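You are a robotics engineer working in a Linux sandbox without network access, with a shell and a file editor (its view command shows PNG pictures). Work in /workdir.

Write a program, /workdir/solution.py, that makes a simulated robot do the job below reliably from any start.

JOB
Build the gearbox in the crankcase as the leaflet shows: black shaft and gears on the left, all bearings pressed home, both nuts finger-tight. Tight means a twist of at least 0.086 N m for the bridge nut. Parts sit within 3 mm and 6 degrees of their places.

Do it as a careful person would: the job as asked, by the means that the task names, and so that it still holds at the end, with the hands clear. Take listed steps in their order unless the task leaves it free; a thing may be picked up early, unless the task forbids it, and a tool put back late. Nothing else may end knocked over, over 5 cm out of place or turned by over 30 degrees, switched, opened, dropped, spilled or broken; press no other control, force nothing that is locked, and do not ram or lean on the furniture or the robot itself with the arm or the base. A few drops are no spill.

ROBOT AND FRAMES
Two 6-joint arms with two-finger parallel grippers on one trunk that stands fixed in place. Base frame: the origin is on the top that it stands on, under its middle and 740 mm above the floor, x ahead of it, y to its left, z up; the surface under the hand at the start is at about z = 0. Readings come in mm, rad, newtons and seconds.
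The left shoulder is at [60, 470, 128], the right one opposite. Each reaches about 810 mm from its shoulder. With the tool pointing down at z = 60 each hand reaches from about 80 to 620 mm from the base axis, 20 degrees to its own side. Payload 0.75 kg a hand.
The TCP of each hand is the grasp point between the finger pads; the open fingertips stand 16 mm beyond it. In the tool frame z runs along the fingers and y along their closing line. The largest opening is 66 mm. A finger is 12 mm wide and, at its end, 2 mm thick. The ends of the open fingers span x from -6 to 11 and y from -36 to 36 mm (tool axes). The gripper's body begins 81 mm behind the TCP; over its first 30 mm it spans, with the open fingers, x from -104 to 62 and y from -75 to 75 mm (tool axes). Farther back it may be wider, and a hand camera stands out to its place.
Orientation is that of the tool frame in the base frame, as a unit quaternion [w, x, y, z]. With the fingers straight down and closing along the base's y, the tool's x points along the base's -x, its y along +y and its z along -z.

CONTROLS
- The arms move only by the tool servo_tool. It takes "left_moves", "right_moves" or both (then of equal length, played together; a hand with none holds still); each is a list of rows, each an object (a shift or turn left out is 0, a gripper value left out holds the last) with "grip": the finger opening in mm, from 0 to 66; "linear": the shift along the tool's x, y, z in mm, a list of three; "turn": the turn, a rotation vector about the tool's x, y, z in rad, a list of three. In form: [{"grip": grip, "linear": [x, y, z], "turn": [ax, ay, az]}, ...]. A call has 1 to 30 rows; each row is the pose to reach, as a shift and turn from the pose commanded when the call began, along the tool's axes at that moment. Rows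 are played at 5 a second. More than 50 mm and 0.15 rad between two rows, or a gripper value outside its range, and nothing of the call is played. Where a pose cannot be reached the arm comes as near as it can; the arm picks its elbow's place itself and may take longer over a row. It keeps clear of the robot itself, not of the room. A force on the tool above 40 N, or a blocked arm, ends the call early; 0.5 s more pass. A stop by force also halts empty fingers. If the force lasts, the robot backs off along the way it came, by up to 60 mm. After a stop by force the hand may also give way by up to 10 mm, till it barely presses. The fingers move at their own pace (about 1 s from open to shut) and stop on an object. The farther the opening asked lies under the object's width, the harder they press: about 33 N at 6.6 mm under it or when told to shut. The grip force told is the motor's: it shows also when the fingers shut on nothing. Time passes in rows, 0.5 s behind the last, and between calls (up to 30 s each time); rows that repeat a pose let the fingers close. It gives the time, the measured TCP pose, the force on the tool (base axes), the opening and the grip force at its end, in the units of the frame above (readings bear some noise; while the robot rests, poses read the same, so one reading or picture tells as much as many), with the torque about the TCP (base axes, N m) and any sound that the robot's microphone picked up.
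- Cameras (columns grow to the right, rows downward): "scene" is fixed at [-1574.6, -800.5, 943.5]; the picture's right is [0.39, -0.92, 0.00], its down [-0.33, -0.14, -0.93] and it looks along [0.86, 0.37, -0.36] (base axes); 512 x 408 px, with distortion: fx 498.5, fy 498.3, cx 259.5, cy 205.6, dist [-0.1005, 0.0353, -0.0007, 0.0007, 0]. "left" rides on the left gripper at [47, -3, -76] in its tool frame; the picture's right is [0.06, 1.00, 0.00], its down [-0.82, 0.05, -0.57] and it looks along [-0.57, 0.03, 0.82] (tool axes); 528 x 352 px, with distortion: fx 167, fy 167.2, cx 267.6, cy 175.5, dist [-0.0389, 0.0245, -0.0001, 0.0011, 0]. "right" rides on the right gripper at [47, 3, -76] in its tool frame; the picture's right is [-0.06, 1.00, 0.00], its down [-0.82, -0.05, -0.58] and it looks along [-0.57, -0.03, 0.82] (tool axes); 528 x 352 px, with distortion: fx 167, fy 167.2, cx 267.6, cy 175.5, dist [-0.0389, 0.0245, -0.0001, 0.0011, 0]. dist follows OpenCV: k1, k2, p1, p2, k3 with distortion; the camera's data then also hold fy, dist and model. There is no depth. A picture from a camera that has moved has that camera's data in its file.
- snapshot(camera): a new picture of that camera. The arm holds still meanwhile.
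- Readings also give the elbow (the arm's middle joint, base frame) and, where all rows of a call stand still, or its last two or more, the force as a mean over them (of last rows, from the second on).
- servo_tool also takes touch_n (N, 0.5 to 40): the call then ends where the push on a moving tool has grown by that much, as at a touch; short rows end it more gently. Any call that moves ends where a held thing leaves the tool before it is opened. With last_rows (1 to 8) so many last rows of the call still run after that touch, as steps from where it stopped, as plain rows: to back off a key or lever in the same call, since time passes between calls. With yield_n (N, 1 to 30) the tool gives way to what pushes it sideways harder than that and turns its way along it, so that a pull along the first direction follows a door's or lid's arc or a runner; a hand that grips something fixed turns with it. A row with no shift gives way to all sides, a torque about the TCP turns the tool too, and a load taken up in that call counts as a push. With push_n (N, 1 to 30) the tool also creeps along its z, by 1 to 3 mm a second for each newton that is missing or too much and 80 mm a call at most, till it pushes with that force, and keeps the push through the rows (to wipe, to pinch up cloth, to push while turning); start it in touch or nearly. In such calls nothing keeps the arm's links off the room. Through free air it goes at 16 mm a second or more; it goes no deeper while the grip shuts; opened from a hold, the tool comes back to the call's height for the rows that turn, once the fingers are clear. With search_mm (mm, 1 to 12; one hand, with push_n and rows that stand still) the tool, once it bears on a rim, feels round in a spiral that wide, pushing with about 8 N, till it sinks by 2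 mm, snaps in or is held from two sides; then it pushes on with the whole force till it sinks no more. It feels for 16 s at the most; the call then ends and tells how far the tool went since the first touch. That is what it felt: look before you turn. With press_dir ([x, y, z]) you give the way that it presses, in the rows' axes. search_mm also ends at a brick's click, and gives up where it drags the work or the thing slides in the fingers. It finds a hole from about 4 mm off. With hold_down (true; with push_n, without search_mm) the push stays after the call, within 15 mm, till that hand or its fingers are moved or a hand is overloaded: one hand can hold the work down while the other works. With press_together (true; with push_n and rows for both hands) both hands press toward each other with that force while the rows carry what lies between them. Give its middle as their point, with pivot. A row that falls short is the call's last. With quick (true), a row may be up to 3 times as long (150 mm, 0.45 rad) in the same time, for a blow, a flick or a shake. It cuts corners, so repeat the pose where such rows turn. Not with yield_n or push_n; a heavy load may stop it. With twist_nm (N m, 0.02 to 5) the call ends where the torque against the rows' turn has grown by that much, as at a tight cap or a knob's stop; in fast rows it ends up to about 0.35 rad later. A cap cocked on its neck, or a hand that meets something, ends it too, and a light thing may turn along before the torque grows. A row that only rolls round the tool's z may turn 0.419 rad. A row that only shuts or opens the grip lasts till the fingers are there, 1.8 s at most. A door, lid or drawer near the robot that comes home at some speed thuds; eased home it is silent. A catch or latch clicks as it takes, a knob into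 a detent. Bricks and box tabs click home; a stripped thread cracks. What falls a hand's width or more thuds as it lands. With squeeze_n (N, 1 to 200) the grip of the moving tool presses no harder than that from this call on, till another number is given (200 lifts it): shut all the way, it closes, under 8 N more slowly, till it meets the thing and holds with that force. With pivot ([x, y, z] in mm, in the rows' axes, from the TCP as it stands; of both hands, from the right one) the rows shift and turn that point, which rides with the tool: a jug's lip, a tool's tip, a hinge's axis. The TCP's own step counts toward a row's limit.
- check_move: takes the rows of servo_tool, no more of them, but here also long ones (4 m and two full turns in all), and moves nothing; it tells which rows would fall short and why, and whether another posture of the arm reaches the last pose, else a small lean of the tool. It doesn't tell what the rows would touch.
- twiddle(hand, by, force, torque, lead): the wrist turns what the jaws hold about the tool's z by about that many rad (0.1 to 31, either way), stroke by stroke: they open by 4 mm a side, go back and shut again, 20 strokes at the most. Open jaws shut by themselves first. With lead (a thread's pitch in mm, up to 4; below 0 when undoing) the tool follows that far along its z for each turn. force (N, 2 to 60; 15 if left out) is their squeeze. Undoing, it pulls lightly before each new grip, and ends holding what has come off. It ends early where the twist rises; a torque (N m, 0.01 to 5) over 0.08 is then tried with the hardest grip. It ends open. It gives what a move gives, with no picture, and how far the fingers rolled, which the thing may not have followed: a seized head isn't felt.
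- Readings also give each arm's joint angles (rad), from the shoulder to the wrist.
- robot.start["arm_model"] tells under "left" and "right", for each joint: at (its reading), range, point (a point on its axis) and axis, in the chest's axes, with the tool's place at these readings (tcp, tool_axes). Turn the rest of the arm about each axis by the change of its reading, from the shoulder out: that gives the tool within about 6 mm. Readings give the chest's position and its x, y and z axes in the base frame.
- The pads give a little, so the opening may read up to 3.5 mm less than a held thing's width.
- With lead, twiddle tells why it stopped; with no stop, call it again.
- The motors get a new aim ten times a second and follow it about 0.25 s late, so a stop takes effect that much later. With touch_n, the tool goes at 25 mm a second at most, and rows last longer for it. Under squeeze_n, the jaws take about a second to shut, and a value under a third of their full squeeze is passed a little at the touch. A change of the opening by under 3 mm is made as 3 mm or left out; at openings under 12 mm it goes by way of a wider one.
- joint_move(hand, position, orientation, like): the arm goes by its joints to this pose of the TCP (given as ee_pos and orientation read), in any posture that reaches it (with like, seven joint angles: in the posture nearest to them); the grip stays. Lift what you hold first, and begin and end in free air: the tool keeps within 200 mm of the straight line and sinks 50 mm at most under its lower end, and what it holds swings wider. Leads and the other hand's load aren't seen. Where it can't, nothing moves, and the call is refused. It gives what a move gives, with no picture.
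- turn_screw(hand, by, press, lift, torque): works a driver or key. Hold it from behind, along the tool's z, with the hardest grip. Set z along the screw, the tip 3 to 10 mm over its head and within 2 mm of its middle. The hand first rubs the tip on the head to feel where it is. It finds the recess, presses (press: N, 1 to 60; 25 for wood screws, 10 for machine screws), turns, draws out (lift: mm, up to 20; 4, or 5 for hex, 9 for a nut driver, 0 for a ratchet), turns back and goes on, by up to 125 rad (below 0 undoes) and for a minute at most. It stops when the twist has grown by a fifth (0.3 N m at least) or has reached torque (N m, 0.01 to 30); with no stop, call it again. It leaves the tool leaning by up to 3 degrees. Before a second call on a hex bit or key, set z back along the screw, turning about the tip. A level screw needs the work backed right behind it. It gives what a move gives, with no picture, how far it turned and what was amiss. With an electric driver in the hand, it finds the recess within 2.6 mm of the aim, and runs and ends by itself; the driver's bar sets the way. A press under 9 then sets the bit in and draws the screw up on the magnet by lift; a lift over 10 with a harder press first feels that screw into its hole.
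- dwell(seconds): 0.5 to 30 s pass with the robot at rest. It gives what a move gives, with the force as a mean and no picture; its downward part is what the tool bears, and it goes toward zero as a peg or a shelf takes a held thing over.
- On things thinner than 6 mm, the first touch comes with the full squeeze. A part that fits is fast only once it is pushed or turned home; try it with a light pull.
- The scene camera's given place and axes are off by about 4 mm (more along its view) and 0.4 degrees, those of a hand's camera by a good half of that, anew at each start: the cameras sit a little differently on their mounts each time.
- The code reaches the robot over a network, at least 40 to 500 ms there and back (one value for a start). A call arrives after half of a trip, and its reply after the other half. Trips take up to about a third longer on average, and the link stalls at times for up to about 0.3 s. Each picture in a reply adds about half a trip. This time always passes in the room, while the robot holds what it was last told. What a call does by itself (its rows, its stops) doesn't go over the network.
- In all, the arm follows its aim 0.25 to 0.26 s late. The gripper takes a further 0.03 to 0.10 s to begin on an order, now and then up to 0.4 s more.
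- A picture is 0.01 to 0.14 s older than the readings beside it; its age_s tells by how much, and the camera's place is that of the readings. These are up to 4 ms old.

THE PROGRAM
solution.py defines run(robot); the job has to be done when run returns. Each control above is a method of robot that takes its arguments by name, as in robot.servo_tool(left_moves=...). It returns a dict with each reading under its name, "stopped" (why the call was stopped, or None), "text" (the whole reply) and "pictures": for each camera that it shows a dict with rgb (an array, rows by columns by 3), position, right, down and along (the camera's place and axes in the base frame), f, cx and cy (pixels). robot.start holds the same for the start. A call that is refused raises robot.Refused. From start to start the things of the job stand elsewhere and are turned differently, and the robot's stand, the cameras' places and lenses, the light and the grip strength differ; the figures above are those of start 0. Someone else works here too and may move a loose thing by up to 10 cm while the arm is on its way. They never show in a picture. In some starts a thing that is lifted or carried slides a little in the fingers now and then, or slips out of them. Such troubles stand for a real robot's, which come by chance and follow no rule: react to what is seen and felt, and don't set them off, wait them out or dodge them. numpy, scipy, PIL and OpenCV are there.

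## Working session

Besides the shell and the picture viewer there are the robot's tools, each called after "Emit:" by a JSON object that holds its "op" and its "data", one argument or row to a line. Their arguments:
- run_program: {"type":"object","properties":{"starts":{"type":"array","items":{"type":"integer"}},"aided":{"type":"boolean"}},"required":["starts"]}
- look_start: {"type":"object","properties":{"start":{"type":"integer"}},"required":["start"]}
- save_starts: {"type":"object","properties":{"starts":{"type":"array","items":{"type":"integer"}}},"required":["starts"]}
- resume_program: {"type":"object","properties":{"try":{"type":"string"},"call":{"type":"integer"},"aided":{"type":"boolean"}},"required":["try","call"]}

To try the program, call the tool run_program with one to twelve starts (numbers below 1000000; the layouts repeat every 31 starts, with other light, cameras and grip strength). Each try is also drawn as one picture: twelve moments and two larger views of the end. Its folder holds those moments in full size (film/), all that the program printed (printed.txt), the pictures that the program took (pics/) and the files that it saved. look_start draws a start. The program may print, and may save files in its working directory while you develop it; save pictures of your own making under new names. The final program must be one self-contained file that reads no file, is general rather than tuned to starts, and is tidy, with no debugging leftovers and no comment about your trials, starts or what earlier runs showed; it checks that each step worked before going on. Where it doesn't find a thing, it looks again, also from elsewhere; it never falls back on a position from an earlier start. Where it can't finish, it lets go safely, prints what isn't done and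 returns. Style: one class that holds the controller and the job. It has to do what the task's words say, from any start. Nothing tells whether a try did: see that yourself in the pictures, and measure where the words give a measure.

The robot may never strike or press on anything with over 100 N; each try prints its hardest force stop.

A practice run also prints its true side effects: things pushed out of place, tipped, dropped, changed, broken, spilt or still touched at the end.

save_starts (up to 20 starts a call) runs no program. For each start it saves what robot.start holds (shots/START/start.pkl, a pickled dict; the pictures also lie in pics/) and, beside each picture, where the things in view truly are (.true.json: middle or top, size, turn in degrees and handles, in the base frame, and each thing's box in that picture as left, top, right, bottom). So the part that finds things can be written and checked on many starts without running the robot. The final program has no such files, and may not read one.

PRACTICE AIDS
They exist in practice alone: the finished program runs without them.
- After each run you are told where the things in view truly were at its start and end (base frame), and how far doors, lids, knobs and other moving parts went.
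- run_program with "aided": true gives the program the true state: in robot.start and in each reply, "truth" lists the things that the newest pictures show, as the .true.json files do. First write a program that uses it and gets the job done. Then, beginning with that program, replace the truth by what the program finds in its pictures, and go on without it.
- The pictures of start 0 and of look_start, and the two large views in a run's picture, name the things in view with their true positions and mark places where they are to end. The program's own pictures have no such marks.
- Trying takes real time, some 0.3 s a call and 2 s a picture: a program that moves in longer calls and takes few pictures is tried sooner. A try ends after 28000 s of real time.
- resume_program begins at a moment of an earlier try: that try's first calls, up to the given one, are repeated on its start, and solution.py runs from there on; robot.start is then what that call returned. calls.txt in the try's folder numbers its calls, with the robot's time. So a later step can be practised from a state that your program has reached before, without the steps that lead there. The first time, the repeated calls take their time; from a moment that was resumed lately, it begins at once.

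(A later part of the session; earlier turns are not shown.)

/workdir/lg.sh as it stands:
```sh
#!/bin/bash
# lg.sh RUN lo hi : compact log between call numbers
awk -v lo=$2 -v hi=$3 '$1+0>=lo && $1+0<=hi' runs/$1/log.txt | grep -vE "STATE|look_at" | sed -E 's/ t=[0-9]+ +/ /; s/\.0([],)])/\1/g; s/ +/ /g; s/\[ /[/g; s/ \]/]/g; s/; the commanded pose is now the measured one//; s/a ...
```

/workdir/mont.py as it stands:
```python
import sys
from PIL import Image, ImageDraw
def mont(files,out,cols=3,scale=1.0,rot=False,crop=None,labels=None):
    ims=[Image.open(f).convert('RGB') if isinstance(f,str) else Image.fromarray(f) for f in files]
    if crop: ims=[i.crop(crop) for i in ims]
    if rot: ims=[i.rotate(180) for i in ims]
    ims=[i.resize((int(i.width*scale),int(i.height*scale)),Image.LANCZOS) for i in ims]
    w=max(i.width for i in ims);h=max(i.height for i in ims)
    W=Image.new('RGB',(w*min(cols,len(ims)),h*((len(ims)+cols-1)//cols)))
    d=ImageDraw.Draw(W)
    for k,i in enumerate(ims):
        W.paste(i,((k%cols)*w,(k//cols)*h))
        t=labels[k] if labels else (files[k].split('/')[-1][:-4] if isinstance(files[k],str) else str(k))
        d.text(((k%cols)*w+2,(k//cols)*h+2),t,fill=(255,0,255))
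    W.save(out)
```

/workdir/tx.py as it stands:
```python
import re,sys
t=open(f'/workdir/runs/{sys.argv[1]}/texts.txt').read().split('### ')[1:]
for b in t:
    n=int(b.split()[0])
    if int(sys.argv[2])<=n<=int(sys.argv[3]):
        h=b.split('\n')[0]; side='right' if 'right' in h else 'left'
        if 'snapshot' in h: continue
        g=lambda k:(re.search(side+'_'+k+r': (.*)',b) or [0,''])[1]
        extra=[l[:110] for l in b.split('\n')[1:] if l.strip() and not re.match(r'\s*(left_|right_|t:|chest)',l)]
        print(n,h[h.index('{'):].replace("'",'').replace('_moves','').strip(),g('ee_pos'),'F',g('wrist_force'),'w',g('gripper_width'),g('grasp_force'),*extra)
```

```bash
cd /workdir; grep -n "large bearing" runs/051_start33/log.txt | cut -c1-170 | head -40
```

```text
4:     large bearing [252.  307.6   5. ] tilt 0 yaw -0
5:     large bearing [331.4 323.    5. ] tilt 0 yaw -0
28:91 STATE ('fit', 'large bearing', -21) t=220
29:91 t=220 BEGIN fit large bearing -21
30:91 t=220 take left large bearing [331.4 323.    5. ] tilt 0 yaw -0 grip yaw -0.52 lean 0.00
58:173 t=337 FAILURE the large bearing does not go in [([253.0, 312.0, 5.0], 0, 114.0), ([277.0, 132.0, 57.0], 1, -177.0)]
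59:173 t=337 put_down left large bearing [120. 240.   5.] tilt 0 yaw 105
62:179 t=347 BEGIN fit large bearing -21
63:179 t=347 take left large bearing [119.5 239.    5. ] tilt 0 yaw 105 grip yaw -2.62 lean 0.00
71:206 t=377 OK fit large bearing -21 cpu 1 [([253.0, 312.0, 5.0], 0, 114.0), ([276.0, 129.0, 35.0], 0, -179.0)]
72:206 STATE ('fit', 'large bearing', 21) t=377
73:206 t=377 BEGIN fit large bearing 21
74:206 t=377 take left large bearing [252.  307.6   5. ] tilt 0 yaw -0 grip yaw 1.05 lean 0.00
82:237 t=418 OK fit large bearing 21 cpu 1 [([276.0, 171.0, 35.0], 0, 8.0), ([276.0, 129.0, 35.0], 0, -179.0)]
```

```bash
cd /workdir; ./lg.sh 051_start33 91 237 200; echo; grep -n "EXPLORED" runs/051_start*/log.txt | cut -c1-150
```

```text
91 EXPLORED cpu 68 case [272.5 144.7 0.] missing []
91 BEGIN clear_fallen output shaft -21
91 OK clear_fallen output shaft -21 cpu 0 
91 BEGIN clear_fallen main shaft 21
91 OK clear_fallen main shaft 21 cpu 0 
91 BEGIN fit large bearing -21
91 take left large bearing [331.4 323. 5.] tilt 0 yaw -0 grip yaw -0.52 lean 0.00
100 width 30.4
100 PLAN [('yellow silver gear', -21), ('small bearing', -21), ('red black gear', 21), ('blue black gear', 21)]
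102 held [-0.2 0.6 0.8] [0.3 1.6 -0.] mid [0.6 -18.5 57.5] [([253, 312, 5], 0, 114), ([277, 131, 56], 1, -178)]
108 sink to 6.2 of 3.0 [-1.6 2. 15.4] [0.3 -0.3]
110 held [0.9 0.1 -0.4] [-0. -9.5 -0.] mid [-1. -19.7 51.7] [([253, 312, 5], 0, 114), ([275, 130, 51], 13, -178)]
116 sink to 8.1 of 4.1 [-0.9 4.8 16.6] [-0.4 0.2]
118 held [-0. -0. 0.1] [0. -1.1 0.] mid [-2.2 -17.9 51.6] [([253, 312, 5], 0, 114), ([274, 132, 51], 2, -179)]
122 sink to 12.4 of 4.1 [-2. 3.9 14.1] [0.3 0.3]
124 held [-0.1 -0. 0.1] [-0. -0.5 -0.] mid [-0.2 -20.1 52.2] [([253, 312, 5], 0, 114), ([276, 130, 52], 1, -179)]
128 sink to 10.4 of 4.0 [-3.2 5.4 10.7] [0.4 0.6]
130 held [-0. 0. 0.1] [-0. -0.3 -0.] mid [-1.4 -18. 54.7] [([253, 312, 5], 0, 114), ([275, 132, 55], 1, -179)]
133 sink to 13.4 of 3.9 [0. 0.6 6.3] [0.6 -0.2]
135 held [-0. 0. 0.1] [-0.1 -0.3 -0.] mid [0.7 -19.4 54.3] [([253, 312, 5], 0, 114), ([277, 131, 54], 1, -179)]
139 sink to 13.4 of 3.9 [0.7 1.7 8.] [0.1 0.5]
141 held [-0. -0. 0.] [-0. -0.3 0.] mid [-1.8 -19. 56.2] [([253, 312, 5], 0, 114), ([274, 131, 56], 0, -179)]
144 sink to 17.7 of 3.9 [1.4 0.1 6.4] [2.4 -1.2]
146 held [-0. -0. 0.1] [-0. -0.1 -0.] mid [3. -22.8 56.] [([253, 312, 5], 0, 114), ([279, 127, 56], 1, -178)]
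150 sink to 11.5 of 3.8 [-1.1 3.5 11.6] [0. 0.3]
152 held [-0. -0. 0.] [0. -0.2 0.] mid [-2.2 -18. 51.8] [([253, 312, 5], 0, 114), ([274, 132, 52], 1, -179)]
154 sink to 19.7 of 3.8 [-3.3 6.9 8.7] [0.4 0.6]
156 held [0. 0. 0.] [-0. 0. -0.] mid [1.6 -19.7 57.4] [([253, 312, 5], 0, 114), ([278, 130, 58], 1, -179)]
160 sink to 13.3 of 3.8 [-1.4 2.4 8.7] [-0.5 -0.4]
162 held [-0. 0. -0.] [0. -0.1 0.] mid [-3.2 -21. 53.8] [([253, 312, 5], 0, 114), ([273, 129, 54], 0, -179)]
165 sink to 19.6 of 3.8 [-6.8 11.1 7.] [-0.8 0.7]
167 held [-0. -0. 0.] [0. 0.2 0.] mid [-1.7 -20.5 55.7] [([253, 312, 5], 0, 114), ([274, 130, 56], 1, -179)]
170 sink to 14.4 of 3.8 [-3.3 2.1 10.3] [-0.8 -1.3]
172 held [0. -0. -0.] [-0. -0.3 0.] mid [1.4 -18.7 53.] [([253, 312, 5], 0, 114), ([278, 131, 53], 1, -177)]
173 FAILURE the large bearing does not go in [([253, 312, 5], 0, 114), ([277, 132, 57], 1, -177)]
173 put_down left large bearing [120. 240. 5.] tilt 0 yaw 105
175 held [-0. 0. 0.] [0. 0.3 0.] mid [-149.6 96.8 41.3] [([253, 312, 5], 0, 114), ([125, 244, 41], 1, -178)]
177 sink to 0.5 of -0.5 [-0.3 -0.8 7.6] [-0.5 -1.]
179 BEGIN fit large bearing -21
179 take left large bearing [119.5 239. 5.] tilt 0 yaw 105 grip yaw -2.62 lean 0.00
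186 width 30.4
188 held [-0.6 -0.1 -0.4] [0. -0.1 0.] mid [-1.7 -22.8 56.1] [([253, 312, 5], 0, 114), ([274, 127, 56], 0, -179)]
194 sink to 4.3 of 3.1 [0.6 -1.4 1.9] [0.6 -0.6]
195 held [-0. 0. -0.1] [0.1 0.4 -0.] mid [-0.2 -20.6 39.2] [([253, 312, 5], 0, 114), ([276, 130, 39], 0, -178)]
198 inspect (([-0.1, -0. , 1.1]), 'tilt 0')
204 push left 35 snapped True at 5
206 inspect (([-0.4, -0.2, -0.8]), 'tilt 1')
206 OK fit large bearing -21 cpu 1 [([253, 312, 5], 0, 114), ([276, 129, 35], 0, -179)]
206 BEGIN fit large bearing 21
206 take left large bearing [252. 307.6 5.] tilt 0 yaw -0 grip yaw 1.05 lean 0.00
214 width 30.8
217 held [0.2 0. -0.1] [0. -0.2 -0.] mid [0.2 22.1 57.2] [([275, 172, 57], 1, 8), ([276, 129, 35], 0, -179)]
224 sink to 3.5 of 2.9 [1. -1.9 2.1] [0.6 -0.4]
225 held [0. -0. -0.1] [0.1 0. -0.] mid [0.6 20.4 38.5] [([276, 171, 39], 0, 8), ([276, 129, 35], 0, -179)]
228 inspect (([-0.1, 0. , 1.]), 'tilt 0')
235 push left 35 snapped True at 10
237 inspect (([-0.3, -0. , -0.2]), 'tilt 1')
237 OK fit large bearing 21 cpu 1 [([276, 171, 35], 0, 8), ([276, 129, 35], 0, -179)]
237 BEGIN fit output shaft -21
237 take left output shaft [412.3 323.3 56.] tilt 0 yaw -0 grip yaw -0.79 lean 0.15

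runs/051_start32/log.txt:1:89 t=240 EXPLORED cpu 70 case [276.2 -52.1   0. ] missing []
runs/051_start33/log.txt:1:91 t=220 EXPLORED cpu 68 case [272.5 144.7   0. ] missing []
runs/051_start36/log.txt:1:89 t=216 EXPLORED cpu 68 case [277.1   1.9   0. ] missing []
runs/051_start37/log.txt:1:89 t=212 EXPLORED cpu 71 case [271.7 -50.9   0. ] missing []
runs/051_start39/log.txt:1:89 t=212 EXPLORED cpu 65 case [272.1  51.5   0. ] missing []
runs/051_start40/log.txt:1:89 t=215 EXPLORED cpu 68 case [277.    2.7   0. ] missing []
runs/051_start44/log.txt:1:91 t=235 EXPLORED cpu 57 case [274.5 150.8   0. ] missing ['yellow black gear']
runs/051_start45/log.txt:1:93 t=222 EXPLORED cpu 67 case [ 278.2 -150.2    0. ] missing []
runs/051_start48/log.txt:1:89 t=246 EXPLORED cpu 68 case [272.7 -52.8   0. ] missing []
runs/051_start49/log.txt:1:89 t=241 EXPLORED cpu 67 case [281.2  50.4   0. ] missing []
runs/051_start50/log.txt:1:89 t=214 EXPLORED cpu 82 case [278.3 -52.6   0. ] missing ['nut', 'main shaft']
```

```bash
cd /workdir; for r in 048 049 050 051; do for d in runs/${r}_start*; do grep -H "FAILURE" $d/log.txt | sed -E 's/runs\///; s/\/log.txt//' | cut -c1-85 | grep -E "not go in|stuck|tighten|snap|not in its place|blocked|reach|missed|awkward|not show"; done; done
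```

```text
048_start0:123 t=319 FAILURE the large bearing has stuck on its way in [([276.0, 29.0
048_start0:131 t=332 FAILURE the large bearing was missed [([276.0, 29.0, 36.0], 0, -
048_start0:747 t=1317 FAILURE the nut does not tighten [([276.0, 132.0, 115.0], 0, -9
048_start12:598 t=1134 FAILURE the nut was missed []
048_start12:703 t=1372 FAILURE the nut was missed []
048_start13:359 t=702 FAILURE the way to the red black gear is blocked [([183.0, 379.
048_start13:360 t=703 FAILURE the way to the red black gear is blocked [([183.0, 379.
048_start13:361 t=705 FAILURE the way to the red black gear is blocked [([183.0, 379.
048_start13:362 t=707 FAILURE the way to the red black gear is blocked [([183.0, 379.
048_start15:477 t=754 FAILURE the left arm is at the end of its reach [([198.0, 538.0
048_start2:143 t=318 FAILURE the large bearing has stuck on its way in [([276.0, 170.
048_start2:211 t=408 FAILURE the output shaft does not show in its place [([237.0, 15
048_start2:404 t=1032 FAILURE the output shaft cannot be reached [([237.0, 152.0, 39.
048_start4:298 t=508 FAILURE the main shaft does not go in [([276.0, 173.0, 96.0], 3,
048_start4:402 t=626 FAILURE the main shaft does not go in [([276.0, 173.0, 97.0], 3,
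048_start4:536 t=814 FAILURE the red black gear does not show in its place [([278.0, 
048_start7:111 t=264 FAILURE the large bearing has stuck on its way in [([308.0, 330.
048_start7:516 t=807 FAILURE the spacer is not in its place [([276.0, 171.0, 95.0], 0
048_start9:122 t=299 FAILURE the large bearing has stuck on its way in [([286.0, 144.
048_start9:869 t=1536 FAILURE the sprocket does not show in its place [([277.0, -26.0
049_start2:448 t=722 FAILURE the yellow silver gear has stuck on its way in [([275.0,
049_start9:909 t=1649 FAILURE the right arm is at the end of its reach [([275.0, -24.
050_start33:283 t=488 FAILURE the main shaft does not go in [([276.0, 176.0, 101.0], 
050_start33:444 t=709 FAILURE the red black gear does not show in its place [([277.0,
050_start43:306 t=558 FAILURE the yellow silver gear has stuck on its way in [([275.0
050_start46:169 t=430 FAILURE the large bearing has stuck on its way in [([226.0, 79.
051_start32:156 t=388 FAILURE the large bearing has stuck on its way in [([276.0, -30
051_start33:173 t=337 FAILURE the large bearing does not go in [([253.0, 312.0, 5.0],
051_start39:959 t=1779 FAILURE the nut does not tighten [([326.0, -248.0, 5.0], 0, 79
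051_start45:243 t=447 FAILURE the large bearing does not go in [([276.0, -171.0, 35.0
051_start50:184 t=399 FAILURE the large bearing has stuck on its way in [([276.0, -30
```

```bash
cd /workdir; cat devrun.py; cat vw.py; cat t_h.py
```

```text
"""dev wrapper: logs every call, pickles state for resume."""
import numpy as np, pickle, time, os, json, traceback
np.set_printoptions(linewidth=200,suppress=True,precision=2)
LOG=open('log.txt','w')
def log(*a): print(*a,file=LOG,flush=True)
class Proxy:
    def __init__(s,robot,n=0): s._r=robot; s.start=robot.start; s.Refused=robot.Refused; s.n=n; s.texts=open('texts.txt','w'); s.t=0; s.truth=robot.start.get('truth')
    def __getattr__(s,name):
        f=getattr(s._r,name)
        def g(**kw):
            s.n+=1
            try: r=f(**kw)
            except s.Refused as e:
                log(s.n,'REFUSED',name,e); raise
            s.t=r.get('t',s.t)
            if r.get('truth'): s.truth=r['truth']
            print('###',s.n,name,{k:(len(v) if k.endswith('moves') else v) for k,v in kw.items()},'\n',r['text'],file=s.texts,flush=True)
            if r.get('stopped'): log(s.n,'STOPPED',name,r['stopped'])
            return r
        return g
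def save(job,tag=''):
    d={k:v for k,v in job.__dict__.items() if k not in('robot','reply')}
    pickle.dump((job.robot.n,d),open(f'state_{job.robot.n:04d}.pkl','wb')); log(job.robot.n,'STATE',tag,'t=%.0f'%job.robot.t)
def load(cls,robot,path):
    n,d=pickle.load(open(path,'rb')); job=cls.__new__(cls); job.__dict__.update(d); job.robot=Proxy(robot,n); return job
def keep_views(job):
    """store every view (small) for offline work"""
    os.makedirs('views',exist_ok=True); cls=type(job); look=cls.look
    def look2(s,arm):
        v=look(s,arm)
        pickle.dump(dict(n=s.robot.n,side=arm.side,angles=v.angles,camera=v.camera,lens=v.lens,rgb=v.rgb.astype(np.uint8),width=arm.width,arm=arm,others=[a.angles for a in s.arms],case=s.case,screens=v.screens,truth=s.robot.truth),open(f'views/{s.robot.n:04d}.pkl','wb'))
        return v
    cls.look=look2
import pickle,glob,numpy as np,cv2
from gearbox import *
from mont import mont
np.set_printoptions(linewidth=200,suppress=True,precision=2)
def getv(f):
    d=pickle.load(open(f,'rb')); v=Record(**d); v.img=v.rgb; v.rgb=v.rgb.astype(np.float32); v.colours=against_bench(v.rgb); v.clear=clear_of_fingers(v)
    if 'screens' not in d: v.screens=np.array([solid(pose(600*Z),50,600)]+([] if v.case is None else [solid(v.case@pose((0,s,t)),r,t) for s in(STUD_Y,-STUD_Y) for r,t in((10,100),(4,124))]))
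    return v
def views(run,lo=0,hi=9999): return [getv(f) for f in sorted(glob.glob(f'/workdir/runs/{run}/views/*.pkl')) if lo<=int(f[-8:-4])<=hi]
def show(vs,cols=3,scale=1,crop=None,out='/workdir/v/a.png'): mont([v.img for v in vs],out,cols=cols,scale=scale,rot=True,crop=crop,labels=[str(v.n) for v in vs])
if __name__=='__main__':
    import sys
    a=sys.argv; vs=views(a[1],int(a[2]),int(a[3])); mode=a[4] if len(a)>4 else ''
    if mode=='z': show(vs,cols=4,scale=1.9,crop=(165,60,365,250))
    elif mode=='s': show(vs,cols=4,scale=.72)
    else: show(vs)
    print([v.n for v in vs])
def fixed(v,spread=(1,1,1,.003,.003,.003)):
    rays=track_bolt_holes(v,v.case,4)
    if len(rays)>=2: v.camera,miss=refine_camera(v,np.array(list(rays.values())),bolt_holes(v.case)[list(rays)],list(spread))
    return len(rays)
def overlay(v,pts,S=4,half=45,gamma=.7,centre=None,others=()):
    px=project(v,pts); c=np.rint((px.min(0)+px.max(0))/2 if centre is None else centre).astype(int)
    M=np.float32([[S,0,(half-c[0])*S],[0,S,(half-c[1])*S]])
    im=cv2.warpAffine((255*(v.rgb/255)**gamma).astype(np.uint8),M,(2*half*S,2*half*S),flags=cv2.INTER_CUBIC)
    for P,col in [(pts,(255,0,255))]+list(others):
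        for p in (project(v,P)-c+half)*S: cv2.circle(im,tuple(int(x) for x in np.rint(p)),1,col,-1)
    im=np.ascontiguousarray(im[::-1,::-1]); cv2.putText(im,str(v.n),(3,14),0,.5,(255,0,255)); return im
def sheet(ims,cols=4,out='/workdir/v/a.png'):
    ims=list(ims); ims+=[np.zeros_like(ims[0])]*(-len(ims)%cols)
    cv2.imwrite(out,np.vstack([np.hstack(ims[i:i+cols]) for i in range(0,len(ims),cols)])[...,::-1])
"""offline replay of the last look_round of run 050"""
from vw import *
import sys,time,re
from multiprocessing import Pool
C={31:'blue silver gear',33:'red black gear',34:'large bearing',35:'red black gear',36:'main shaft',38:'red black gear',41:'spacer',43:'yellow black gear',45:'bridge',46:'yellow black gear',47:'large bearing',50:'main shaft'}
TN={'spacer':'brass spacer','bridge':'bearing bridge'}
for c in('red','yellow','blue'):
    for b in('silver','black'): TN[f'{c} {b} gear']=f'{c} ringed {b} gear'
def fd(name,f): return '%s tilt %.0f'%(middle(PARTS[name],f).round(0),np.degrees(tilt_of(f)))
def one(s):
    run=f'runs/050_start{s}'; n,d=pickle.load(open(sorted(glob.glob(run+'/state_*'))[-1],'rb')); job=Gearbox.__new__(Gearbox); job.__dict__.update(d); name=C[s]
    last=max(int(l.split()[0]) for l in open(run+'/log.txt') if 'look_at' in l or 'scan' in l)
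    tb=open(run+'/log.txt').read(); how='examine' if 'in examine' in tb else 'hunt'
    vs=views(run[5:],last+1)
    for v in vs: fixed(v)
    job.look_round=lambda *a: vs
    tools=[v.camera@invert(true_mount(v.arm)) for v in vs]
    A=sum(np.eye(3)-np.outer(t[:3,2],t[:3,2]) for t in tools); b=sum((np.eye(3)-np.outer(t[:3,2],t[:3,2]))@t[:3,3] for t in tools); point=np.linalg.solve(A,b)
    t=time.process_time(); r=job.strays(name,point,125 if how=='hunt' else 18,None)
    T=[(t['centre'],t['tilt']) for t in vs[-1].truth or [] if TN.get(name,name) in t['name']]
    return f'{s} {name} {how} views {[v.n for v in vs]} point {point.round()} case {job.case[:2,3].round()} cpu {time.process_time()-t:.0f} TRUE {T}\n    '+' ; '.join('%.2f %s'%(sc,fd(name,f)) for sc,f in r[:4])
if __name__=='__main__':
    with Pool(2) as p:
        for r in p.imap(one,[int(a) for a in sys.argv[1:]] or list(C)): print(r,flush=True)
```

```bash
cd /workdir; grep -n "STOPPED" runs/051_start39/log.txt | cut -c1-140; ./lg.sh 051_start39 880 1000 190 | grep -v "roll -" | head -60
```

```text
276:760 STOPPED servo_tool stopped in row 6 (left hand): the force on the tool passed its limit at 56 N (the readings are from after the sto
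330:943 STOPPED servo_tool stopped in row 5 (right hand): the torque grew by the amount asked; the commanded pose is now the measured one
345:979 STOPPED servo_tool stopped in row 18 (right hand): the torque grew by the amount asked; the commanded pose is now the measured one
348:984 STOPPED servo_tool stopped in row 8 (right hand): the torque grew by the amount asked; the commanded pose is now the measured one
382:1072 STOPPED servo_tool stopped in row 5 (left hand): the torque grew by the amount asked; the commanded pose is now the measured one
385:1077 STOPPED servo_tool stopped in row 4 (left hand): the torque grew by the amount asked; the commanded pose is now the measured one
388:1082 STOPPED servo_tool stopped in row 4 (left hand): the torque grew by the amount asked; the commanded pose is now the measured one
881 push left 35 snapped True at 15
883 inspect (([-0.2, -0.2, 0.3]), 'tilt 1')
883 OK fit small bearing 21 cpu 22 [([276, 29, 108], 0, -20)]
883 BEGIN fit nut -82
883 take right nut [400. -276.4 5.] tilt 0 yaw -0 grip yaw 0.00 lean 0.00
892 width 12.2
894 held [0.2 0. 0.1] [0. -0.5 -0.] mid [2.4 -81.4 146.] [([326, -248, 5], 0, 79), ([278, -32, 146], 1, -106)]
900 sink to 7.8 of 8.5 [0.4 2.3 4.7] [-0.3 0.7]
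903 inspect (([0.7, 0. , 7.1]), 'tilt 0')
906 inspect (([0.2, 0.2, 8.4]), 'tilt 1')
909 inspect (([0.4, -0.3, 7.4]), 'tilt 1')
918 roll 5.00 got 4.99 {'twist_nm': 0.065} w 11.3 F [3.8 6.6 3.] tq [-0.09, 0.11, 0.06] [-1.1 -80.5 136.5] [([326, -248, 5], 0, 79)]
923 roll 5.00 got 5.00 {'twist_nm': 0.065} w 11.3 F [0.2 2.4 3.5] tq [-0.1, 0.17, 0.01] [-0.8 -81.4 136.6] [([326, -248, 5], 0, 79)]
928 roll 5.00 got 4.99 {'twist_nm': 0.065} w 11.3 F [-1.1 0.1 0.7] tq [0.21, 0.02, 0] [-0.7 -82.5 133.4] [([326, -248, 5], 0, 79)]
933 roll 5.00 got 5.00 {'twist_nm': 0.065} w 11.3 F [0.5 -0.6 1.] tq [-0.07, 0.06, 0.03] [-0.5 -82. 134.7] [([326, -248, 5], 0, 79)]
938 roll 5.00 got 5.00 {'twist_nm': 0.065} w 11.3 F [-3. -5.8 0.1] tq [0.02, -0.01, 0.01] [-0.7 -80.7 135.9] [([326, -248, 5], 0, 79)]
943 STOPPED servo_tool stopped in row 5 (right hand): the torque grew by the amount asked
943 roll 5.00 got 1.33 {'twist_nm': 0.065} w 11.3 F [0.9 1.5 1.4] tq [0.12, -0.12, -0.05] [-5. -77. 131.] [([326, -248, 5], 0, 79)]
948 roll 2.50 got 2.49 {'pace': 0.1, 'twist_nm': 0.13} w 12.6 F [-0.7 -2.5 -3.] tq [0.21, -0.17, 0.04] [-0.7 -81.2 130.2] [([326, -248, 5], 0, 79)]
953 roll 2.50 got 2.49 {'pace': 0.1, 'twist_nm': 0.13} w 11.2 F [1.9 6.1 -3.2] tq [0.32, -0.18, 0.03] [0.1 -79.5 131.2] [([326, -248, 5], 0, 79)]
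959 FAILURE the nut does not tighten [([326, -248, 5], 0, 79)]
959 BEGIN fit nut -82
962 inspect (([0.1, 0.1, 1.5]), 'tilt 0')
965 inspect (([0.2, -0. , 0.9]), 'tilt 0')
974 roll 5.00 got 5.00 {'twist_nm': 0.065} w 11.3 F [-1.7 -3.5 0.6] tq [0.13, -0.01, 0.04] [-0.4 -82.6 128.5] [([326, -248, 5], 0, 79)]
979 STOPPED servo_tool stopped in row 18 (right hand): the torque grew by the amount asked
979 roll 2.50 got 1.55 {'pace': 0.1, 'twist_nm': 0.13} w 11.0 F [-1.7 -3.2 -0.1] tq [0.12, -0.04, -0.1] [-0.5 -81.6 134.4] [([326, -248, 5], 0, 79)]
984 STOPPED servo_tool stopped in row 8 (right hand): the torque grew by the amount asked
984 roll 2.50 got 0.54 {'pace': 0.1, 'twist_nm': 0.13} w 11.2 F [0. -2.1 -4.5] tq [-0.03, 0.04, -0.12] [-1. -81.4 130.9] [([326, -248, 5], 0, 79)]
988 inspect (([0.1, 0. , 0.5]), 'tilt 0')
988 OK fit nut -82 cpu 1 [([326, -248, 5], 0, 79)]
988 BEGIN fit nut 82
988 take right nut [321.1 -246.4 5.] tilt 0 yaw -0 grip yaw 0.79 lean 0.10
996 width 11.2
996 put_down right nut [150. 0. 5.] tilt 0 yaw 101
998 held [-0.4 -0.1 -0.4] [0.1 -1.7 -0.] mid [-119.1 -52.6 36.8] [([157, -3, 36], 1, 70)]
1000 sink to 0.9 of -0.5 [-0.4 -1. 6.8] [1.2 -0.2]
```

```bash
cd /workdir; python3 tx.py 051_start39 938 959 | cut -c1-150; ./lg.sh 051_start39 735 775 190; python3 tx.py 051_start39 757 762 | cut -c1-260
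```

```text
938 {right: 14, twist_nm: 0.065} [274.1, -24.0, 132.1] F [-3.0, -5.8, 0.1] w 11.3 17.4 right joints allow a turn about the tool's z of: [0.524, -5.411
939 {right: 3} [274.4, -23.5, 132.3] F [-1.4, -1.8, -0.3] w 25.4 0.1 right joints allow a turn about the tool's z of: [0.524, -5.411] stops so far: 1,
940 {right: 14} [275.9, -23.0, 133.5] F [2.3, 4.1, 1.5] w 25.4 0.0 right joints allow a turn about the tool's z of: [5.411, -0.524] stops so far: 1, t
941 {right: 2} [273.8, -27.7, 125.6] F [-0.7, -0.3, -0.6] w 25.4 0.1 right joints allow a turn about the tool's z of: [5.411, -0.524] stops so far: 1,
942 {right: 4, squeeze_n: 20} [271.4, -26.5, 125.4] F [0.4, 3.4, 1.3] w 15.8 17.4 right joints allow a turn about the tool's z of: [5.411, -0.524] sto
943 {right: 14, twist_nm: 0.065} [269.8, -20.4, 127.1] F [0.9, 1.5, 1.4] w 11.3 18.9 right joints allow a turn about the tool's z of: [4.189, -1.745] 
944 {right: 3} [269.8, -20.4, 127.1] F [0.6, 0.1, -0.5] w 25.4 0.1 right joints allow a turn about the tool's z of: [4.189, -1.745] stops so far: 1, t
945 {right: 5} [270.5, -21.7, 126.0] F [-0.7, -3.8, -0.8] w 25.4 0.0 right joints allow a turn about the tool's z of: [5.411, -0.524] stops so far: 1,
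946 {right: 2} [274.6, -25.1, 126.4] F [-1.2, -1.2, -1.1] w 25.4 0.1 right joints allow a turn about the tool's z of: [5.411, -0.524] stops so far: 1,
947 {right: 4, squeeze_n: 200} [274.0, -24.9, 126.7] F [-2.0, -2.1, 0.0] w 12.6 32.9 right joints allow a turn about the tool's z of: [5.411, -0.524] 
948 {right: 27, twist_nm: 0.13} [274.2, -24.6, 126.3] F [-0.7, -2.5, -3.0] w 12.6 32.9 right joints allow a turn about the tool's z of: [2.967, -2.967
949 {right: 3} [274.4, -25.2, 127.5] F [1.0, 4.2, 1.1] w 25.6 0.1 right joints allow a turn about the tool's z of: [2.967, -2.967] stops so far: 1, th
950 {right: 8} [275.2, -25.9, 128.8] F [-2.5, -4.0, -2.7] w 25.6 0.0 right joints allow a turn about the tool's z of: [5.411, -0.524] stops so far: 1,
951 {right: 2} [273.8, -27.3, 127.6] F [0.0, -0.3, -0.5] w 25.6 0.1 right joints allow a turn about the tool's z of: [5.411, -0.524] stops so far: 1, 
952 {right: 4, squeeze_n: 200} [272.2, -26.0, 127.5] F [0.1, 2.8, 3.5] w 11.2 33.1 right joints allow a turn about the tool's z of: [5.411, -0.524] st
953 {right: 27, twist_nm: 0.13} [275.0, -22.9, 127.3] F [1.9, 6.1, -3.2] w 11.2 33.0 right joints allow a turn about the tool's z of: [2.967, -2.967] 
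954 {right: 3} [273.0, -27.0, 127.8] F [-2.7, -4.6, -2.3] w 25.0 0.0 right joints allow a turn about the tool's z of: [2.967, -2.967] stops so far: 1,
955 {right: 8} [273.7, -26.3, 126.2] F [1.5, 2.3, 0.5] w 25.0 0.0 right joints allow a turn about the tool's z of: [5.411, -0.524] stops so far: 1, th
956 {right: 2} [275.5, -22.6, 130.4] F [0.1, 0.5, 0.2] w 25.0 0.2 right joints allow a turn about the tool's z of: [5.411, -0.524] stops so far: 1, th
957 {right: 4, squeeze_n: 200} [283.4, -23.5, 130.7] F [3.0, 0.3, -2.3] w 0.0 24.9 right joints allow a turn about the tool's z of: [5.411, -0.524] st
958 {right: 3} [276.8, -22.1, 130.8] F [-0.1, 0.1, -0.9] w 25.0 0.1 right joints allow a turn about the tool's z of: [5.411, -0.524] stops so far: 1, 
959 {right: 5} [275.7, -22.3, 151.0] F [0.3, 1.5, -3.0] w 25.0 0.0 right joints allow a turn about the tool's z of: [5.411, -0.524] stops so far: 1, t
738 strays 726 small bearing [317.1 51.4 45.4] 125 cpu 15 1.24 [279.8 108.5 34.8] tilt 3 yaw 69 ; 0.66 [273.7 30.6 121.5] tilt 58 yaw -19 ; 0.57 [279.6 108.1 41.9] tilt 76 yaw -159 TRUE [([2
750 strays 738 small bearing [279.8 108.5 34.8] 18 cpu 3 1.73 [279.8 108.6 34.6] tilt 2 yaw 67 ; 0.76 [280.3 109.8 43.6] tilt 79 yaw 32 ; 0.59 [278.4 110.9 42.5] tilt 73 yaw -38 TRUE [([276,
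750 take left small bearing [279.8 108.6 34.6] tilt 2 yaw 67 grip yaw -2.36 lean 0.70
760 STOPPED servo_tool stopped in row 6 (left hand): the force on the tool passed its limit at 56 N (the readings are from after the stop)
761 sink to -0.1 of -39.0 [-6.1 10.9 12.9] [-0. -0.]
763 FAILURE the small bearing slipped in the fingers [([276, 30, 108], 0, -20)]
763 BEGIN fit small bearing 21
763 scan small bearing 1
757 {left: 2} [288.7, 121.3, 52.6] F [-3.0, 3.7, 1.6] w 34.9 0.1 left joints allow a turn about the tool's z of: [1.396, -4.712]
758 {left: 2} [288.2, 120.1, 51.8] F [-1.9, 0.0, 0.8] w 34.9 0.0 left joints allow a turn about the tool's z of: [1.396, -4.712]
759 {left: 4, squeeze_n: 200} [288.4, 119.8, 52.0] F [-1.4, 1.0, 4.3] w 26.5 32.9 left joints allow a turn about the tool's z of: [1.396, -4.712]
760 {left: 9} [284.3, 129.4, 76.4] F [-3.1, 5.8, 4.3] w 17.3 32.5 left joints allow a turn about the tool's z of: [1.571, -4.538] stops so far: 1, the hardest at 56 N stopped in row 6 (left hand): the force on the tool passed its limit at 56 N (the readings ar
761 {left: 2} [284.4, 129.5, 76.2] F [-6.1, 10.9, 12.9] w 17.1 33.4 left joints allow a turn about the tool's z of: [1.571, -4.538] stops so far: 1, the hardest at 56 N
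762 {left: 3} [284.5, 129.2, 76.7] F [-0.1, -0.3, 0.9] w 35.1 0.0 left joints allow a turn about the tool's z of: [1.571, -4.363] stops so far: 1, the hardest at 56 N
```

```bash
cd /workdir; for a in "051_start32 128 200" "051_start50 150 225" "051_start45 165 200"; do echo == $a; ./lg.sh $a 150 | sed -E 's/\(\[[0-9, -]+, 5\], [0-9]+, [-0-9]+\),? ?//' ; done
```

```text
== 051_start32 128 200
134 push right 35 snapped True at 20
136 inspect (([0.2, -0.1, -0.1]), 'tilt 0')
136 OK fit large bearing -21 cpu 5 [([276, -71, 35], 0, -97)]
136 BEGIN fit large bearing 21
136 take left large bearing [239.6 117.6 5.] tilt 0 yaw 0 grip yaw -1.83 lean 0.10
145 width 30.5
147 held [-0.8 0.6 -0.3] [0.3 0.5 -0.1] mid [0.7 19.1 61.2] [([276, -31, 61], 1, 17), ([276, -71, 35], 0, -97)]
152 sink to 6.5 of 6.2 [1.4 -4.8 3.9] [0.4 -0.5]
153 held [-0.1 -0. 0.1] [0. -0.4 0.] mid [1.4 21. 41.8] [([276, -29, 42], 1, 17), ([276, -71, 35], 0, -97)]
156 inspect (([-1.5, 0.4, 2.9]), 'tilt 7')
156 FAILURE the large bearing has stuck on its way in [([276, -30, 39], 8, 15), ([276, -71, 35], 0, -97)]
156 BEGIN fit large bearing 21
156 take right large bearing [276.6 -32.5 37.9] tilt 7 yaw 90 grip yaw -0.79 lean 0.00
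165 width 30.8
167 held [-0.1 -0.1 -0.5] [-0.1 -4.3 -0.] mid [-0.8 21.8 64.8] [([275, -28, 65], 6, 18), ([276, -71, 35], 0, -97)]
173 sink to 4.1 of 2.5 [3.2 4.8 7.1] [1.2 0.7]
175 held [-0.5 -0.1 0.1] [-0. 4.8 0.] mid [-0.7 19.1 49.7] [([275, -31, 49], 5, 18), ([276, -71, 35], 0, -97)]
181 sink to 1.7 of 1.9 [-2.6 -4. 1.] [0.3 -0.3]
182 held [0. 0. -0.] [-0. -0.3 -0.] mid [0.2 20.7 36.4] [([276, -30, 37], 1, 18), ([276, -71, 35], 0, -97)]
185 inspect (([0.1, -0. , 1.2]), 'tilt 0')
193 push right 35 snapped True at 15
195 inspect (([0.1, 0.1, 0.2]), 'tilt 1')
195 OK fit large bearing 21 cpu 2 [([276, -29, 35], 0, 19), ([276, -71, 35], 0, -97)]
195 BEGIN fit output shaft -21
195 take left output shaft [431.3 71.2 56.] tilt 0 yaw -0 grip yaw -1.31 lean 0.60
== 051_start50 150 225
153 width 30.6
155 held [-1.2 0.4 -0.4] [0. 0.6 -0.] mid [-0.2 19.5 60.1] [([275, -30, 60], 0, -110), ([276, -71, 35], 0, 129)]
162 sink to 5.7 of 4.3 [2.5 -7.6 9.4] [0. -0.7]
164 held [-1. 0. 0.3] [-0.2 8.6 0.] mid [-0.3 22.3 51.8] [([275, -27, 52], 10, -110), ([276, -71, 35], 0, 129)]
171 sink to 8.0 of 5.3 [-1.5 4.3 6.4] [0.8 -0.1]
173 held [-0.1 -0. 0.] [-0.1 0. 0.] mid [1. 22.4 51.7] [([276, -27, 52], 1, -110), ([276, -71, 35], 0, 129)]
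180 sink to 6.2 of 5.3 [-1.1 1.9 2.9] [0.1 -0.8]
181 held [0. 0. -0.] [-0. 0.1 0.] mid [0.8 20. 41.1] [([276, -29, 41], 1, -109), ([276, -71, 35], 0, 129)]
184 inspect (([-1.8, 0.2, 3.8]), 'tilt 8')
184 FAILURE the large bearing has stuck on its way in [([276, -30, 39], 8, -110), ([276, -71, 35], 0, 129)]
184 BEGIN fit large bearing 21
184 take right large bearing [278.6 -33. 38.9] tilt 8 yaw 89 grip yaw -0.26 lean 0.00
193 width 30.9
195 held [0.5 -0.1 -0.1] [0.1 -2.1 0.] mid [0.5 22.9 66.1] [([276, -28, 66], 3, -139), ([276, -71, 35], 0, 129)]
201 sink to 2.7 of 2.6 [0.2 0.7 2.7] [0.5 -0.1]
202 held [-0. -0. 0.] [0.1 0.1 0.] mid [0.4 21. 37.5] [([276, -29, 38], 0, -139), ([276, -71, 35], 0, 129)]
205 inspect (([0.3, 0.1, 1.1]), 'tilt 1')
214 push right 35 snapped True at 20
216 inspect (([0. , 0.3, 0.3]), 'tilt 2')
216 OK fit large bearing 21 cpu 2 [([276, -29, 35], 0, -139), ([276, -71, 35], 0, 129)]
216 BEGIN fit output shaft -21
216 take left output shaft [396.5 174.1 56.] tilt 0 yaw -0 grip yaw -0.79 lean 0.60
== 051_start45 165 200
170 sink to 5.0 of 3.6 [-1.3 -1. 6.1] [0.3 -0.2]
172 held [0.5 0. -0.3] [-0.1 -5. -0.] mid [0.1 20.1 56.2] [([276, -171, 35], 0, -83), ([276, -130, 56], 5, -9)]
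177 sink to 6.5 of 4.4 [0.3 0.4 6.5] [0.4 0.2]
179 held [0.1 -0. -0.1] [-0. -0.6 -0.] mid [-1.2 18.9 54.7] [([276, -171, 35], 0, -83), ([275, -131, 55], 1, -9)]
184 sink to 7.7 of 4.5 [-0.3 -0.7 10.6] [0.4 -0.2]
186 held [0. 0. -0.1] [-0. -0.5 -0.] mid [-0.4 20.6 54.] [([276, -171, 35], 0, -83), ([276, -129, 54], 1, -8)]
192 sink to 7.3 of 4.6 [0.6 -0.9 6.5] [0.5 0.5]
194 held [-0. 0. 0.1] [-0.1 0. -0.] mid [-1.1 20.1 55.5] [([276, -171, 35], 0, -83), ([275, -130, 55], 1, -8)]
199 sink to 6.6 of 4.5 [-1.4 -2.3 8.2] [0.4 -0.4]
```

```bash
cd /workdir; sed -n '2,60p' runs/051_start50/log.txt | grep -vE "^     " | cut -c1-150 | head -30; grep -n "main shaft" runs/051_start50/log.txt | sed -E 's/ +/ /g' | cut -c1-260 | sed -n '5,40p'
```

```text
89 STATE ('clear_fallen', 'output shaft', -21) t=214
89 t=214 BEGIN clear_fallen output shaft -21
89 t=214 OK clear_fallen output shaft -21 cpu 0 
89 t=214   scan main shaft 2
92 t=253   look_at [578.3 139.7   0. ] left
94 t=260   look_at [578.3 139.7   0. ] left
97 t=272   look_at [578.3 139.7   0. ] left
97 STATE ('clear_fallen', 'main shaft', 21) t=272
97 t=272 BEGIN clear_fallen main shaft 21
97 t=272 OK clear_fallen main shaft 21 cpu 0 
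97 t=272   scan nut 2
100 t=279   look_at [ 175.1 -406.2    0. ] right
102 t=282   look_at [ 175.1 -406.2    0. ] right
102 STATE ('fit', 'large bearing', -21) t=282
102 t=282 BEGIN fit large bearing -21
102 t=282 take left large bearing [198.2 121.3   5. ] tilt 0 yaw 0 grip yaw -0.52 lean 0.10
110 t=298   width 30.6
110 t=298 put_down left large bearing [150. -30.   5.] tilt 0 yaw -102
112 t=301   held [0.6 0.7 1.2] [ 0.4  2.1 -0.1] mid [-129.3   23.7   40.1] [([254.0, 112.0, 5.0], 0, -169.0), ([146.0, -28.0, 39.0], 1, 163.0)]
114 t=304   sink to 1.2 of -0.5 [ 0.6 -1.2 10. ] [-0.6 -0.7]
116 t=307 take right large bearing [149.4 -30.7   5. ] tilt 0 yaw -102 grip yaw -3.14 lean 0.00
124 t=325   width 30.9
124 t=325 PLAN [('nut', 82), ('spacer', 21), ('bridge', 0), ('small bearing', 21)]
126 t=328   held [ 0.1 -0.1 -0.2] [-0.1 -0.2  0. ] mid [ -1.1 -17.   65.2] [([254.0, 112.0, 5.0], 0, -169.0), ([275.0, -67.0, 65.0], 1, 130.0)]
131 t=334   sink to 3.5 of 4.5 [0.6 0.6 1.9] [ 0.1 -0.4]
132 t=334   held [-0.  -0.  -0.1] [0.1 0.2 0. ] mid [ -0.1 -20.4  38.4] [([254.0, 112.0, 5.0], 0, -169.0), ([276.0, -71.0, 39.0], 0, 129.0)]
135 t=337   inspect (array([0.1, 0.4, 1.1]), 'tilt 0')
143 t=348   push right 35 snapped True at 15
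145 t=349   inspect (array([-0.3,  0. , -0.5]), 'tilt 0')
145 t=349 OK fit large bearing -21 cpu 5 [([254.0, 112.0, 5.0], 0, -169.0), ([276.0, -71.0, 35.0], 0, 129.0)]
29:97 t=272 OK clear_fallen main shaft 21 cpu 0 
84:246 STATE ('fit', 'main shaft', 21) t=489
85:246 t=489 BEGIN fit main shaft 21
86:246 t=489 take left main shaft [561.2 157.4 41.5] tilt 0 yaw 0 grip yaw -0.79 lean 0.75
88:259 t=511 FAILURE the main shaft slipped in the fingers [([556.0, 164.0, 42.0], 0, -101.0)]
89:259 t=511 BEGIN fit main shaft 21
90:259 t=511 scan main shaft 1
94:271 t=549 strays 266 main shaft [560.6 157.6 45.4] 125 cpu 101 0.85 [559. 163.1 44.7] tilt 10 yaw 112 ; 0.66 [554.8 160.1 39. ] tilt 172 yaw -63 ; 0.58 [568. 135.6 14.5] tilt 101 yaw -72 TRUE [([556.0, 164.0, 42.0], 0, -101.0)]
95:275 t=588 strays 271 main shaft [559. 163.1 44.7] 18 cpu 9 0.84 [559.1 163.6 44.7] tilt 11 yaw 107 ; 0.59 [566.9 136.8 14.8] tilt 107 yaw -73 ; 0.55 [553.6 163.2 41.8] tilt 174 yaw -54 TRUE [([556.0, 164.0, 42.0], 0, -101.0)]
96:279 t=606 strays 275 main shaft [554.8 160.1 39. ] 18 cpu 9 0.82 [550.9 159.1 42.4] tilt 22 yaw 177 ; 0.73 [554.5 160. 40.1] tilt 171 yaw -66 ; 0.59 [567.6 136.1 13.9] tilt 106 yaw -72 TRUE [([556.0, 164.0, 42.0], 0, -101.0)]
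97:283 t=623 strays 279 main shaft [568. 135.6 14.5] 18 cpu 8 0.77 [548.6 155.7 41. ] tilt 29 yaw -166 ; 0.74 [567.8 135.5 15. ] tilt 102 yaw -73 ; 0.59 [561.7 153.1 38.5] tilt 170 yaw 4 TRUE [([556.0, 164.0, 42.0], 0, -101.0)]
98:296 t=663 strays 283 main shaft [323.3 -53. 45.4] 125 cpu 211 0.63 [ 351.6 -112.7 34.6] tilt 70 yaw 99 ; 0.60 [354.4 -83.6 53.8] tilt 9 yaw 135 ; 0.57 [349.9 -98.5 49.6] tilt 130 yaw -93 TRUE [([556.0, 164.0, 42.0], 0, -101.0)]
99:307 t=718 strays 296 main shaft [ 351.6 -112.7 34.6] 18 cpu 17 0.66 [ 351. -112.3 33.2] tilt 69 yaw 98 ; 0.52 [ 358.9 -114.5 31.9] tilt 71 yaw -87 ; 0.50 [ 366.5 -122.7 45.6] tilt 26 yaw 11 TRUE [([556.0, 164.0, 42.0], 0, -101.0)]
100:318 t=760 strays 307 main shaft [354.4 -83.6 53.8] 18 cpu 15 0.66 [353.1 -95.5 55. ] tilt 37 yaw 78 ; 0.57 [ 350.9 -101.3 31.4] tilt 132 yaw -102 ; 0.42 [ 355.8 -100.3 52.8] tilt 140 yaw 124 TRUE [([556.0, 164.0, 42.0], 0, -101.0)]
101:329 t=800 strays 318 main shaft [349.9 -98.5 49.6] 18 cpu 16 0.65 [ 348.8 -101.5 44.7] tilt 125 yaw -97 ; 0.48 [ 351.3 -113.4 31. ] tilt 68 yaw 99 ; 0.48 [349.7 -89.3 50.5] tilt 11 yaw -173 TRUE [([556.0, 164.0, 42.0], 0, -101.0)]
102:329 t=800 scan main shaft 27
157:451 t=1302 strays 444 main shaft [545. 225. 45.4] 125 cpu 135 1.14 [560.5 158.7 42. ] tilt 1 yaw 101 ; 0.64 [569.2 133.9 19. ] tilt 88 yaw -71 ; 0.57 [568. 131.8 19. ] tilt 76 yaw 103 TRUE [([556.0, 164.0, 42.0], 0, -101.0)]
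158:455 t=1340 strays 451 main shaft [560.5 158.7 42. ] 18 cpu 8 0.94 [560.7 158.8 41.7] tilt 0 yaw 11 ; 0.66 [556.7 164.2 39.6] tilt 171 yaw 3 ; 0.61 [566.6 136.8 15.4] tilt 107 yaw -74 TRUE [([556.0, 164.0, 42.0], 0, -101.0)]
159:459 t=1357 strays 455 main shaft [569.2 133.9 19. ] 18 cpu 9 0.63 [568.8 134.5 18.7] tilt 87 yaw -71 ; 0.57 [555. 148.5 42.4] tilt 26 yaw -118 ; 0.55 [561.6 153.6 37.6] tilt 167 yaw 2 TRUE [([556.0, 164.0, 42.0], 0, -101.0)]
160:463 t=1374 strays 459 main shaft [568. 131.8 19. ] 18 cpu 8 0.67 [568.8 132.8 14.9] tilt 77 yaw 104 ; 0.55 [564.5 149.7 42.2] tilt 23 yaw -66 ; 0.54 [565.1 148. 26.6] tilt 123 yaw -66 TRUE [([556.0, 164.0, 42.0], 0, -101.0)]
161:463 t=1374 strays 463 main shaft [545. 0. 45.4] 125 cpu 0 TRUE [([556.0, 164.0, 42.0], 0, -101.0)]
162:472 t=1399 strays 463 main shaft [320. 225. 45.4] 125 cpu 171 0.47 [265.8 202. 47.2] tilt 38 yaw 94 ; 0.36 [267.1 192.9 38.5] tilt 131 yaw -93 ; 0.31 [273.7 159.1 50.3] tilt 144 yaw 82 TRUE [([556.0, 164.0, 42.0], 0, -101.0)]
163:487 t=1470 strays 472 main shaft [320. 0. 45.4] 125 cpu 204 0.80 [282.3 -65.3 77.6] tilt 14 yaw 61 ; 0.55 [356.9 -85.7 38.2] tilt 159 yaw -50 ; 0.50 [348.6 -76.2 68.4] tilt 172 yaw -92 TRUE [([556.0, 164.0, 42.0], 0, -101.0)]
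164:501 t=1536 strays 487 main shaft [282.3 -65.3 77.6] 18 cpu 16 0.69 [280.6 -66.1 73.9] tilt 13 yaw 69 ; 0.23 [284.8 -62.1 78.5] tilt 157 yaw -91 ; 0.22 [267.9 -54.1 58.8] tilt 69 yaw -110 TRUE [([556.0, 164.0, 42.0], 0, -101.0)]
165:512 t=1577 strays 501 main shaft [356.9 -85.7 38.2] 18 cpu 16 0.58 [355.8 -86.3 33.8] tilt 163 yaw -54 ; 0.53 [353. -96.5 50.3] tilt 36 yaw 79 ; 0.33 [ 372.8 -103.2 23.7] tilt 92 yaw -32 TRUE [([556.0, 164.0, 42.0], 0, -101.0)]
166:524 t=1619 strays 512 main shaft [545. 450. 45.4] 125 cpu 207 0.21 [578.3 573.2 40.9] tilt 25 yaw 46 ; 0.17 [475.7 330.1 43.4] tilt 14 yaw -103 ; 0.17 [494.4 336.1 12.5] tilt 92 yaw -136 TRUE [([556.0, 164.0, 42.0], 0, -101.0)]
167:535 t=1673 strays 524 main shaft [320. 450. 45.4] 125 cpu 198 0.61 [200.8 458.6 80.1] tilt 111 yaw 11 ; 0.52 [194.2 457.7 34.9] tilt 139 yaw 138 ; 0.50 [198.9 459.4 73.4] tilt 69 yaw -149 TRUE [([556.0, 164.0, 42.0], 0, -101.0)]
168:546 t=1729 strays 535 main shaft [200.8 458.6 80.1] 18 cpu 14 0.44 [205.7 457.8 81. ] tilt 116 yaw 11 ; 0.38 [181.6 451.9 73.5] tilt 36 yaw 115 ; 0.37 [185.5 475.5 109.1] tilt 3 yaw -148 TRUE [([556.0, 164.0, 42.0], 0, -101.0)]
169:549 t=1751 strays 546 main shaft [ 545. -225. 45.4] 125 cpu 0 TRUE [([556.0, 164.0, 42.0], 0, -101.0)]
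170:557 t=1766 strays 549 main shaft [ 320. -225. 45.4] 125 cpu 171 0.56 [ 355.9 -118.8 24.8] tilt 83 yaw -104 ; 0.55 [ 348.5 -128.7 38.3] tilt 103 yaw 86 ; 0.48 [ 334.8 -173.5 27.6] tilt 101 yaw 177 TRUE [([556.0, 164.0, 42.0], 0, -101.0)]
171:568 t=1821 strays 557 main shaft [ 355.9 -118.8 24.8] 18 cpu 17 0.68 [ 354.7 -117.6 24.9] tilt 87 yaw -101 ; 0.52 [ 349.2 -112.5 47.6] tilt 125 yaw 100 ; 0.52 [ 350.6 -107.9 57.7] tilt 23 yaw 91 TRUE [([556.0, 164.0, 42.0], 0, -101.0)]
172:579 t=1863 strays 568 main shaft [ 348.5 -128.7 38.3] 18 cpu 17 0.61 [ 346.4 -129.8 40.3] tilt 98 yaw 89 ; 0.48 [ 357.5 -116.2 33.9] tilt 75 yaw -87 ; 0.45 [ 355.7 -110.9 31. ] tilt 138 yaw -87 TRUE [([556.0, 164.0, 42.0], 0, -101.0)]
173:593 t=1913 strays 579 main shaft [ 95. 225. 45.4] 125 cpu 208 0.73 [ 62.8 336. 101.5] tilt 58 yaw -126 ; 0.62 [ 56. 333.8 104.1] tilt 134 yaw 48 ; 0.60 [ 43.2 338.5 100.5] tilt 63 yaw -41 TRUE [([556.0, 164.0, 42.0], 0, -101.0)]
174:605 t=1972 strays 593 main shaft [ 62.8 336. 101.5] 18 cpu 15 0.52 [ 81. 347.9 116.4] tilt 168 yaw 55 ; 0.47 [ 79.7 345.4 115.7] tilt 29 yaw -126 ; 0.35 [ 46. 354.1 118.6] tilt 27 yaw -172 TRUE [([556.0, 164.0, 42.0], 0, -101.0)]
175:617 t=2014 strays 605 main shaft [ 56. 333.8 104.1] 18 cpu 14 0.45 [ 54.8 334.7 102.9] tilt 133 yaw 46 ; 0.39 [ 54.9 351.1 119.7] tilt 25 yaw -151 ; 0.33 [ 56.7 350.9 105.7] tilt 51 yaw -20 TRUE [([556.0, 164.0, 42.0], 0, -101.0)]
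176:631 t=2063 strays 617 main shaft [ 43.2 338.5 100.5] 18 cpu 16 0.45 [ 45.5 337.1 101.5] tilt 64 yaw -45 ; 0.24 [ 30.9 357. 98.4] tilt 143 yaw -21 ; 0.24 [ 59.9 355.4 88.6] tilt 121 yaw -129 TRUE [([556.0, 164.0, 42.0], 0, -101.0)]
```

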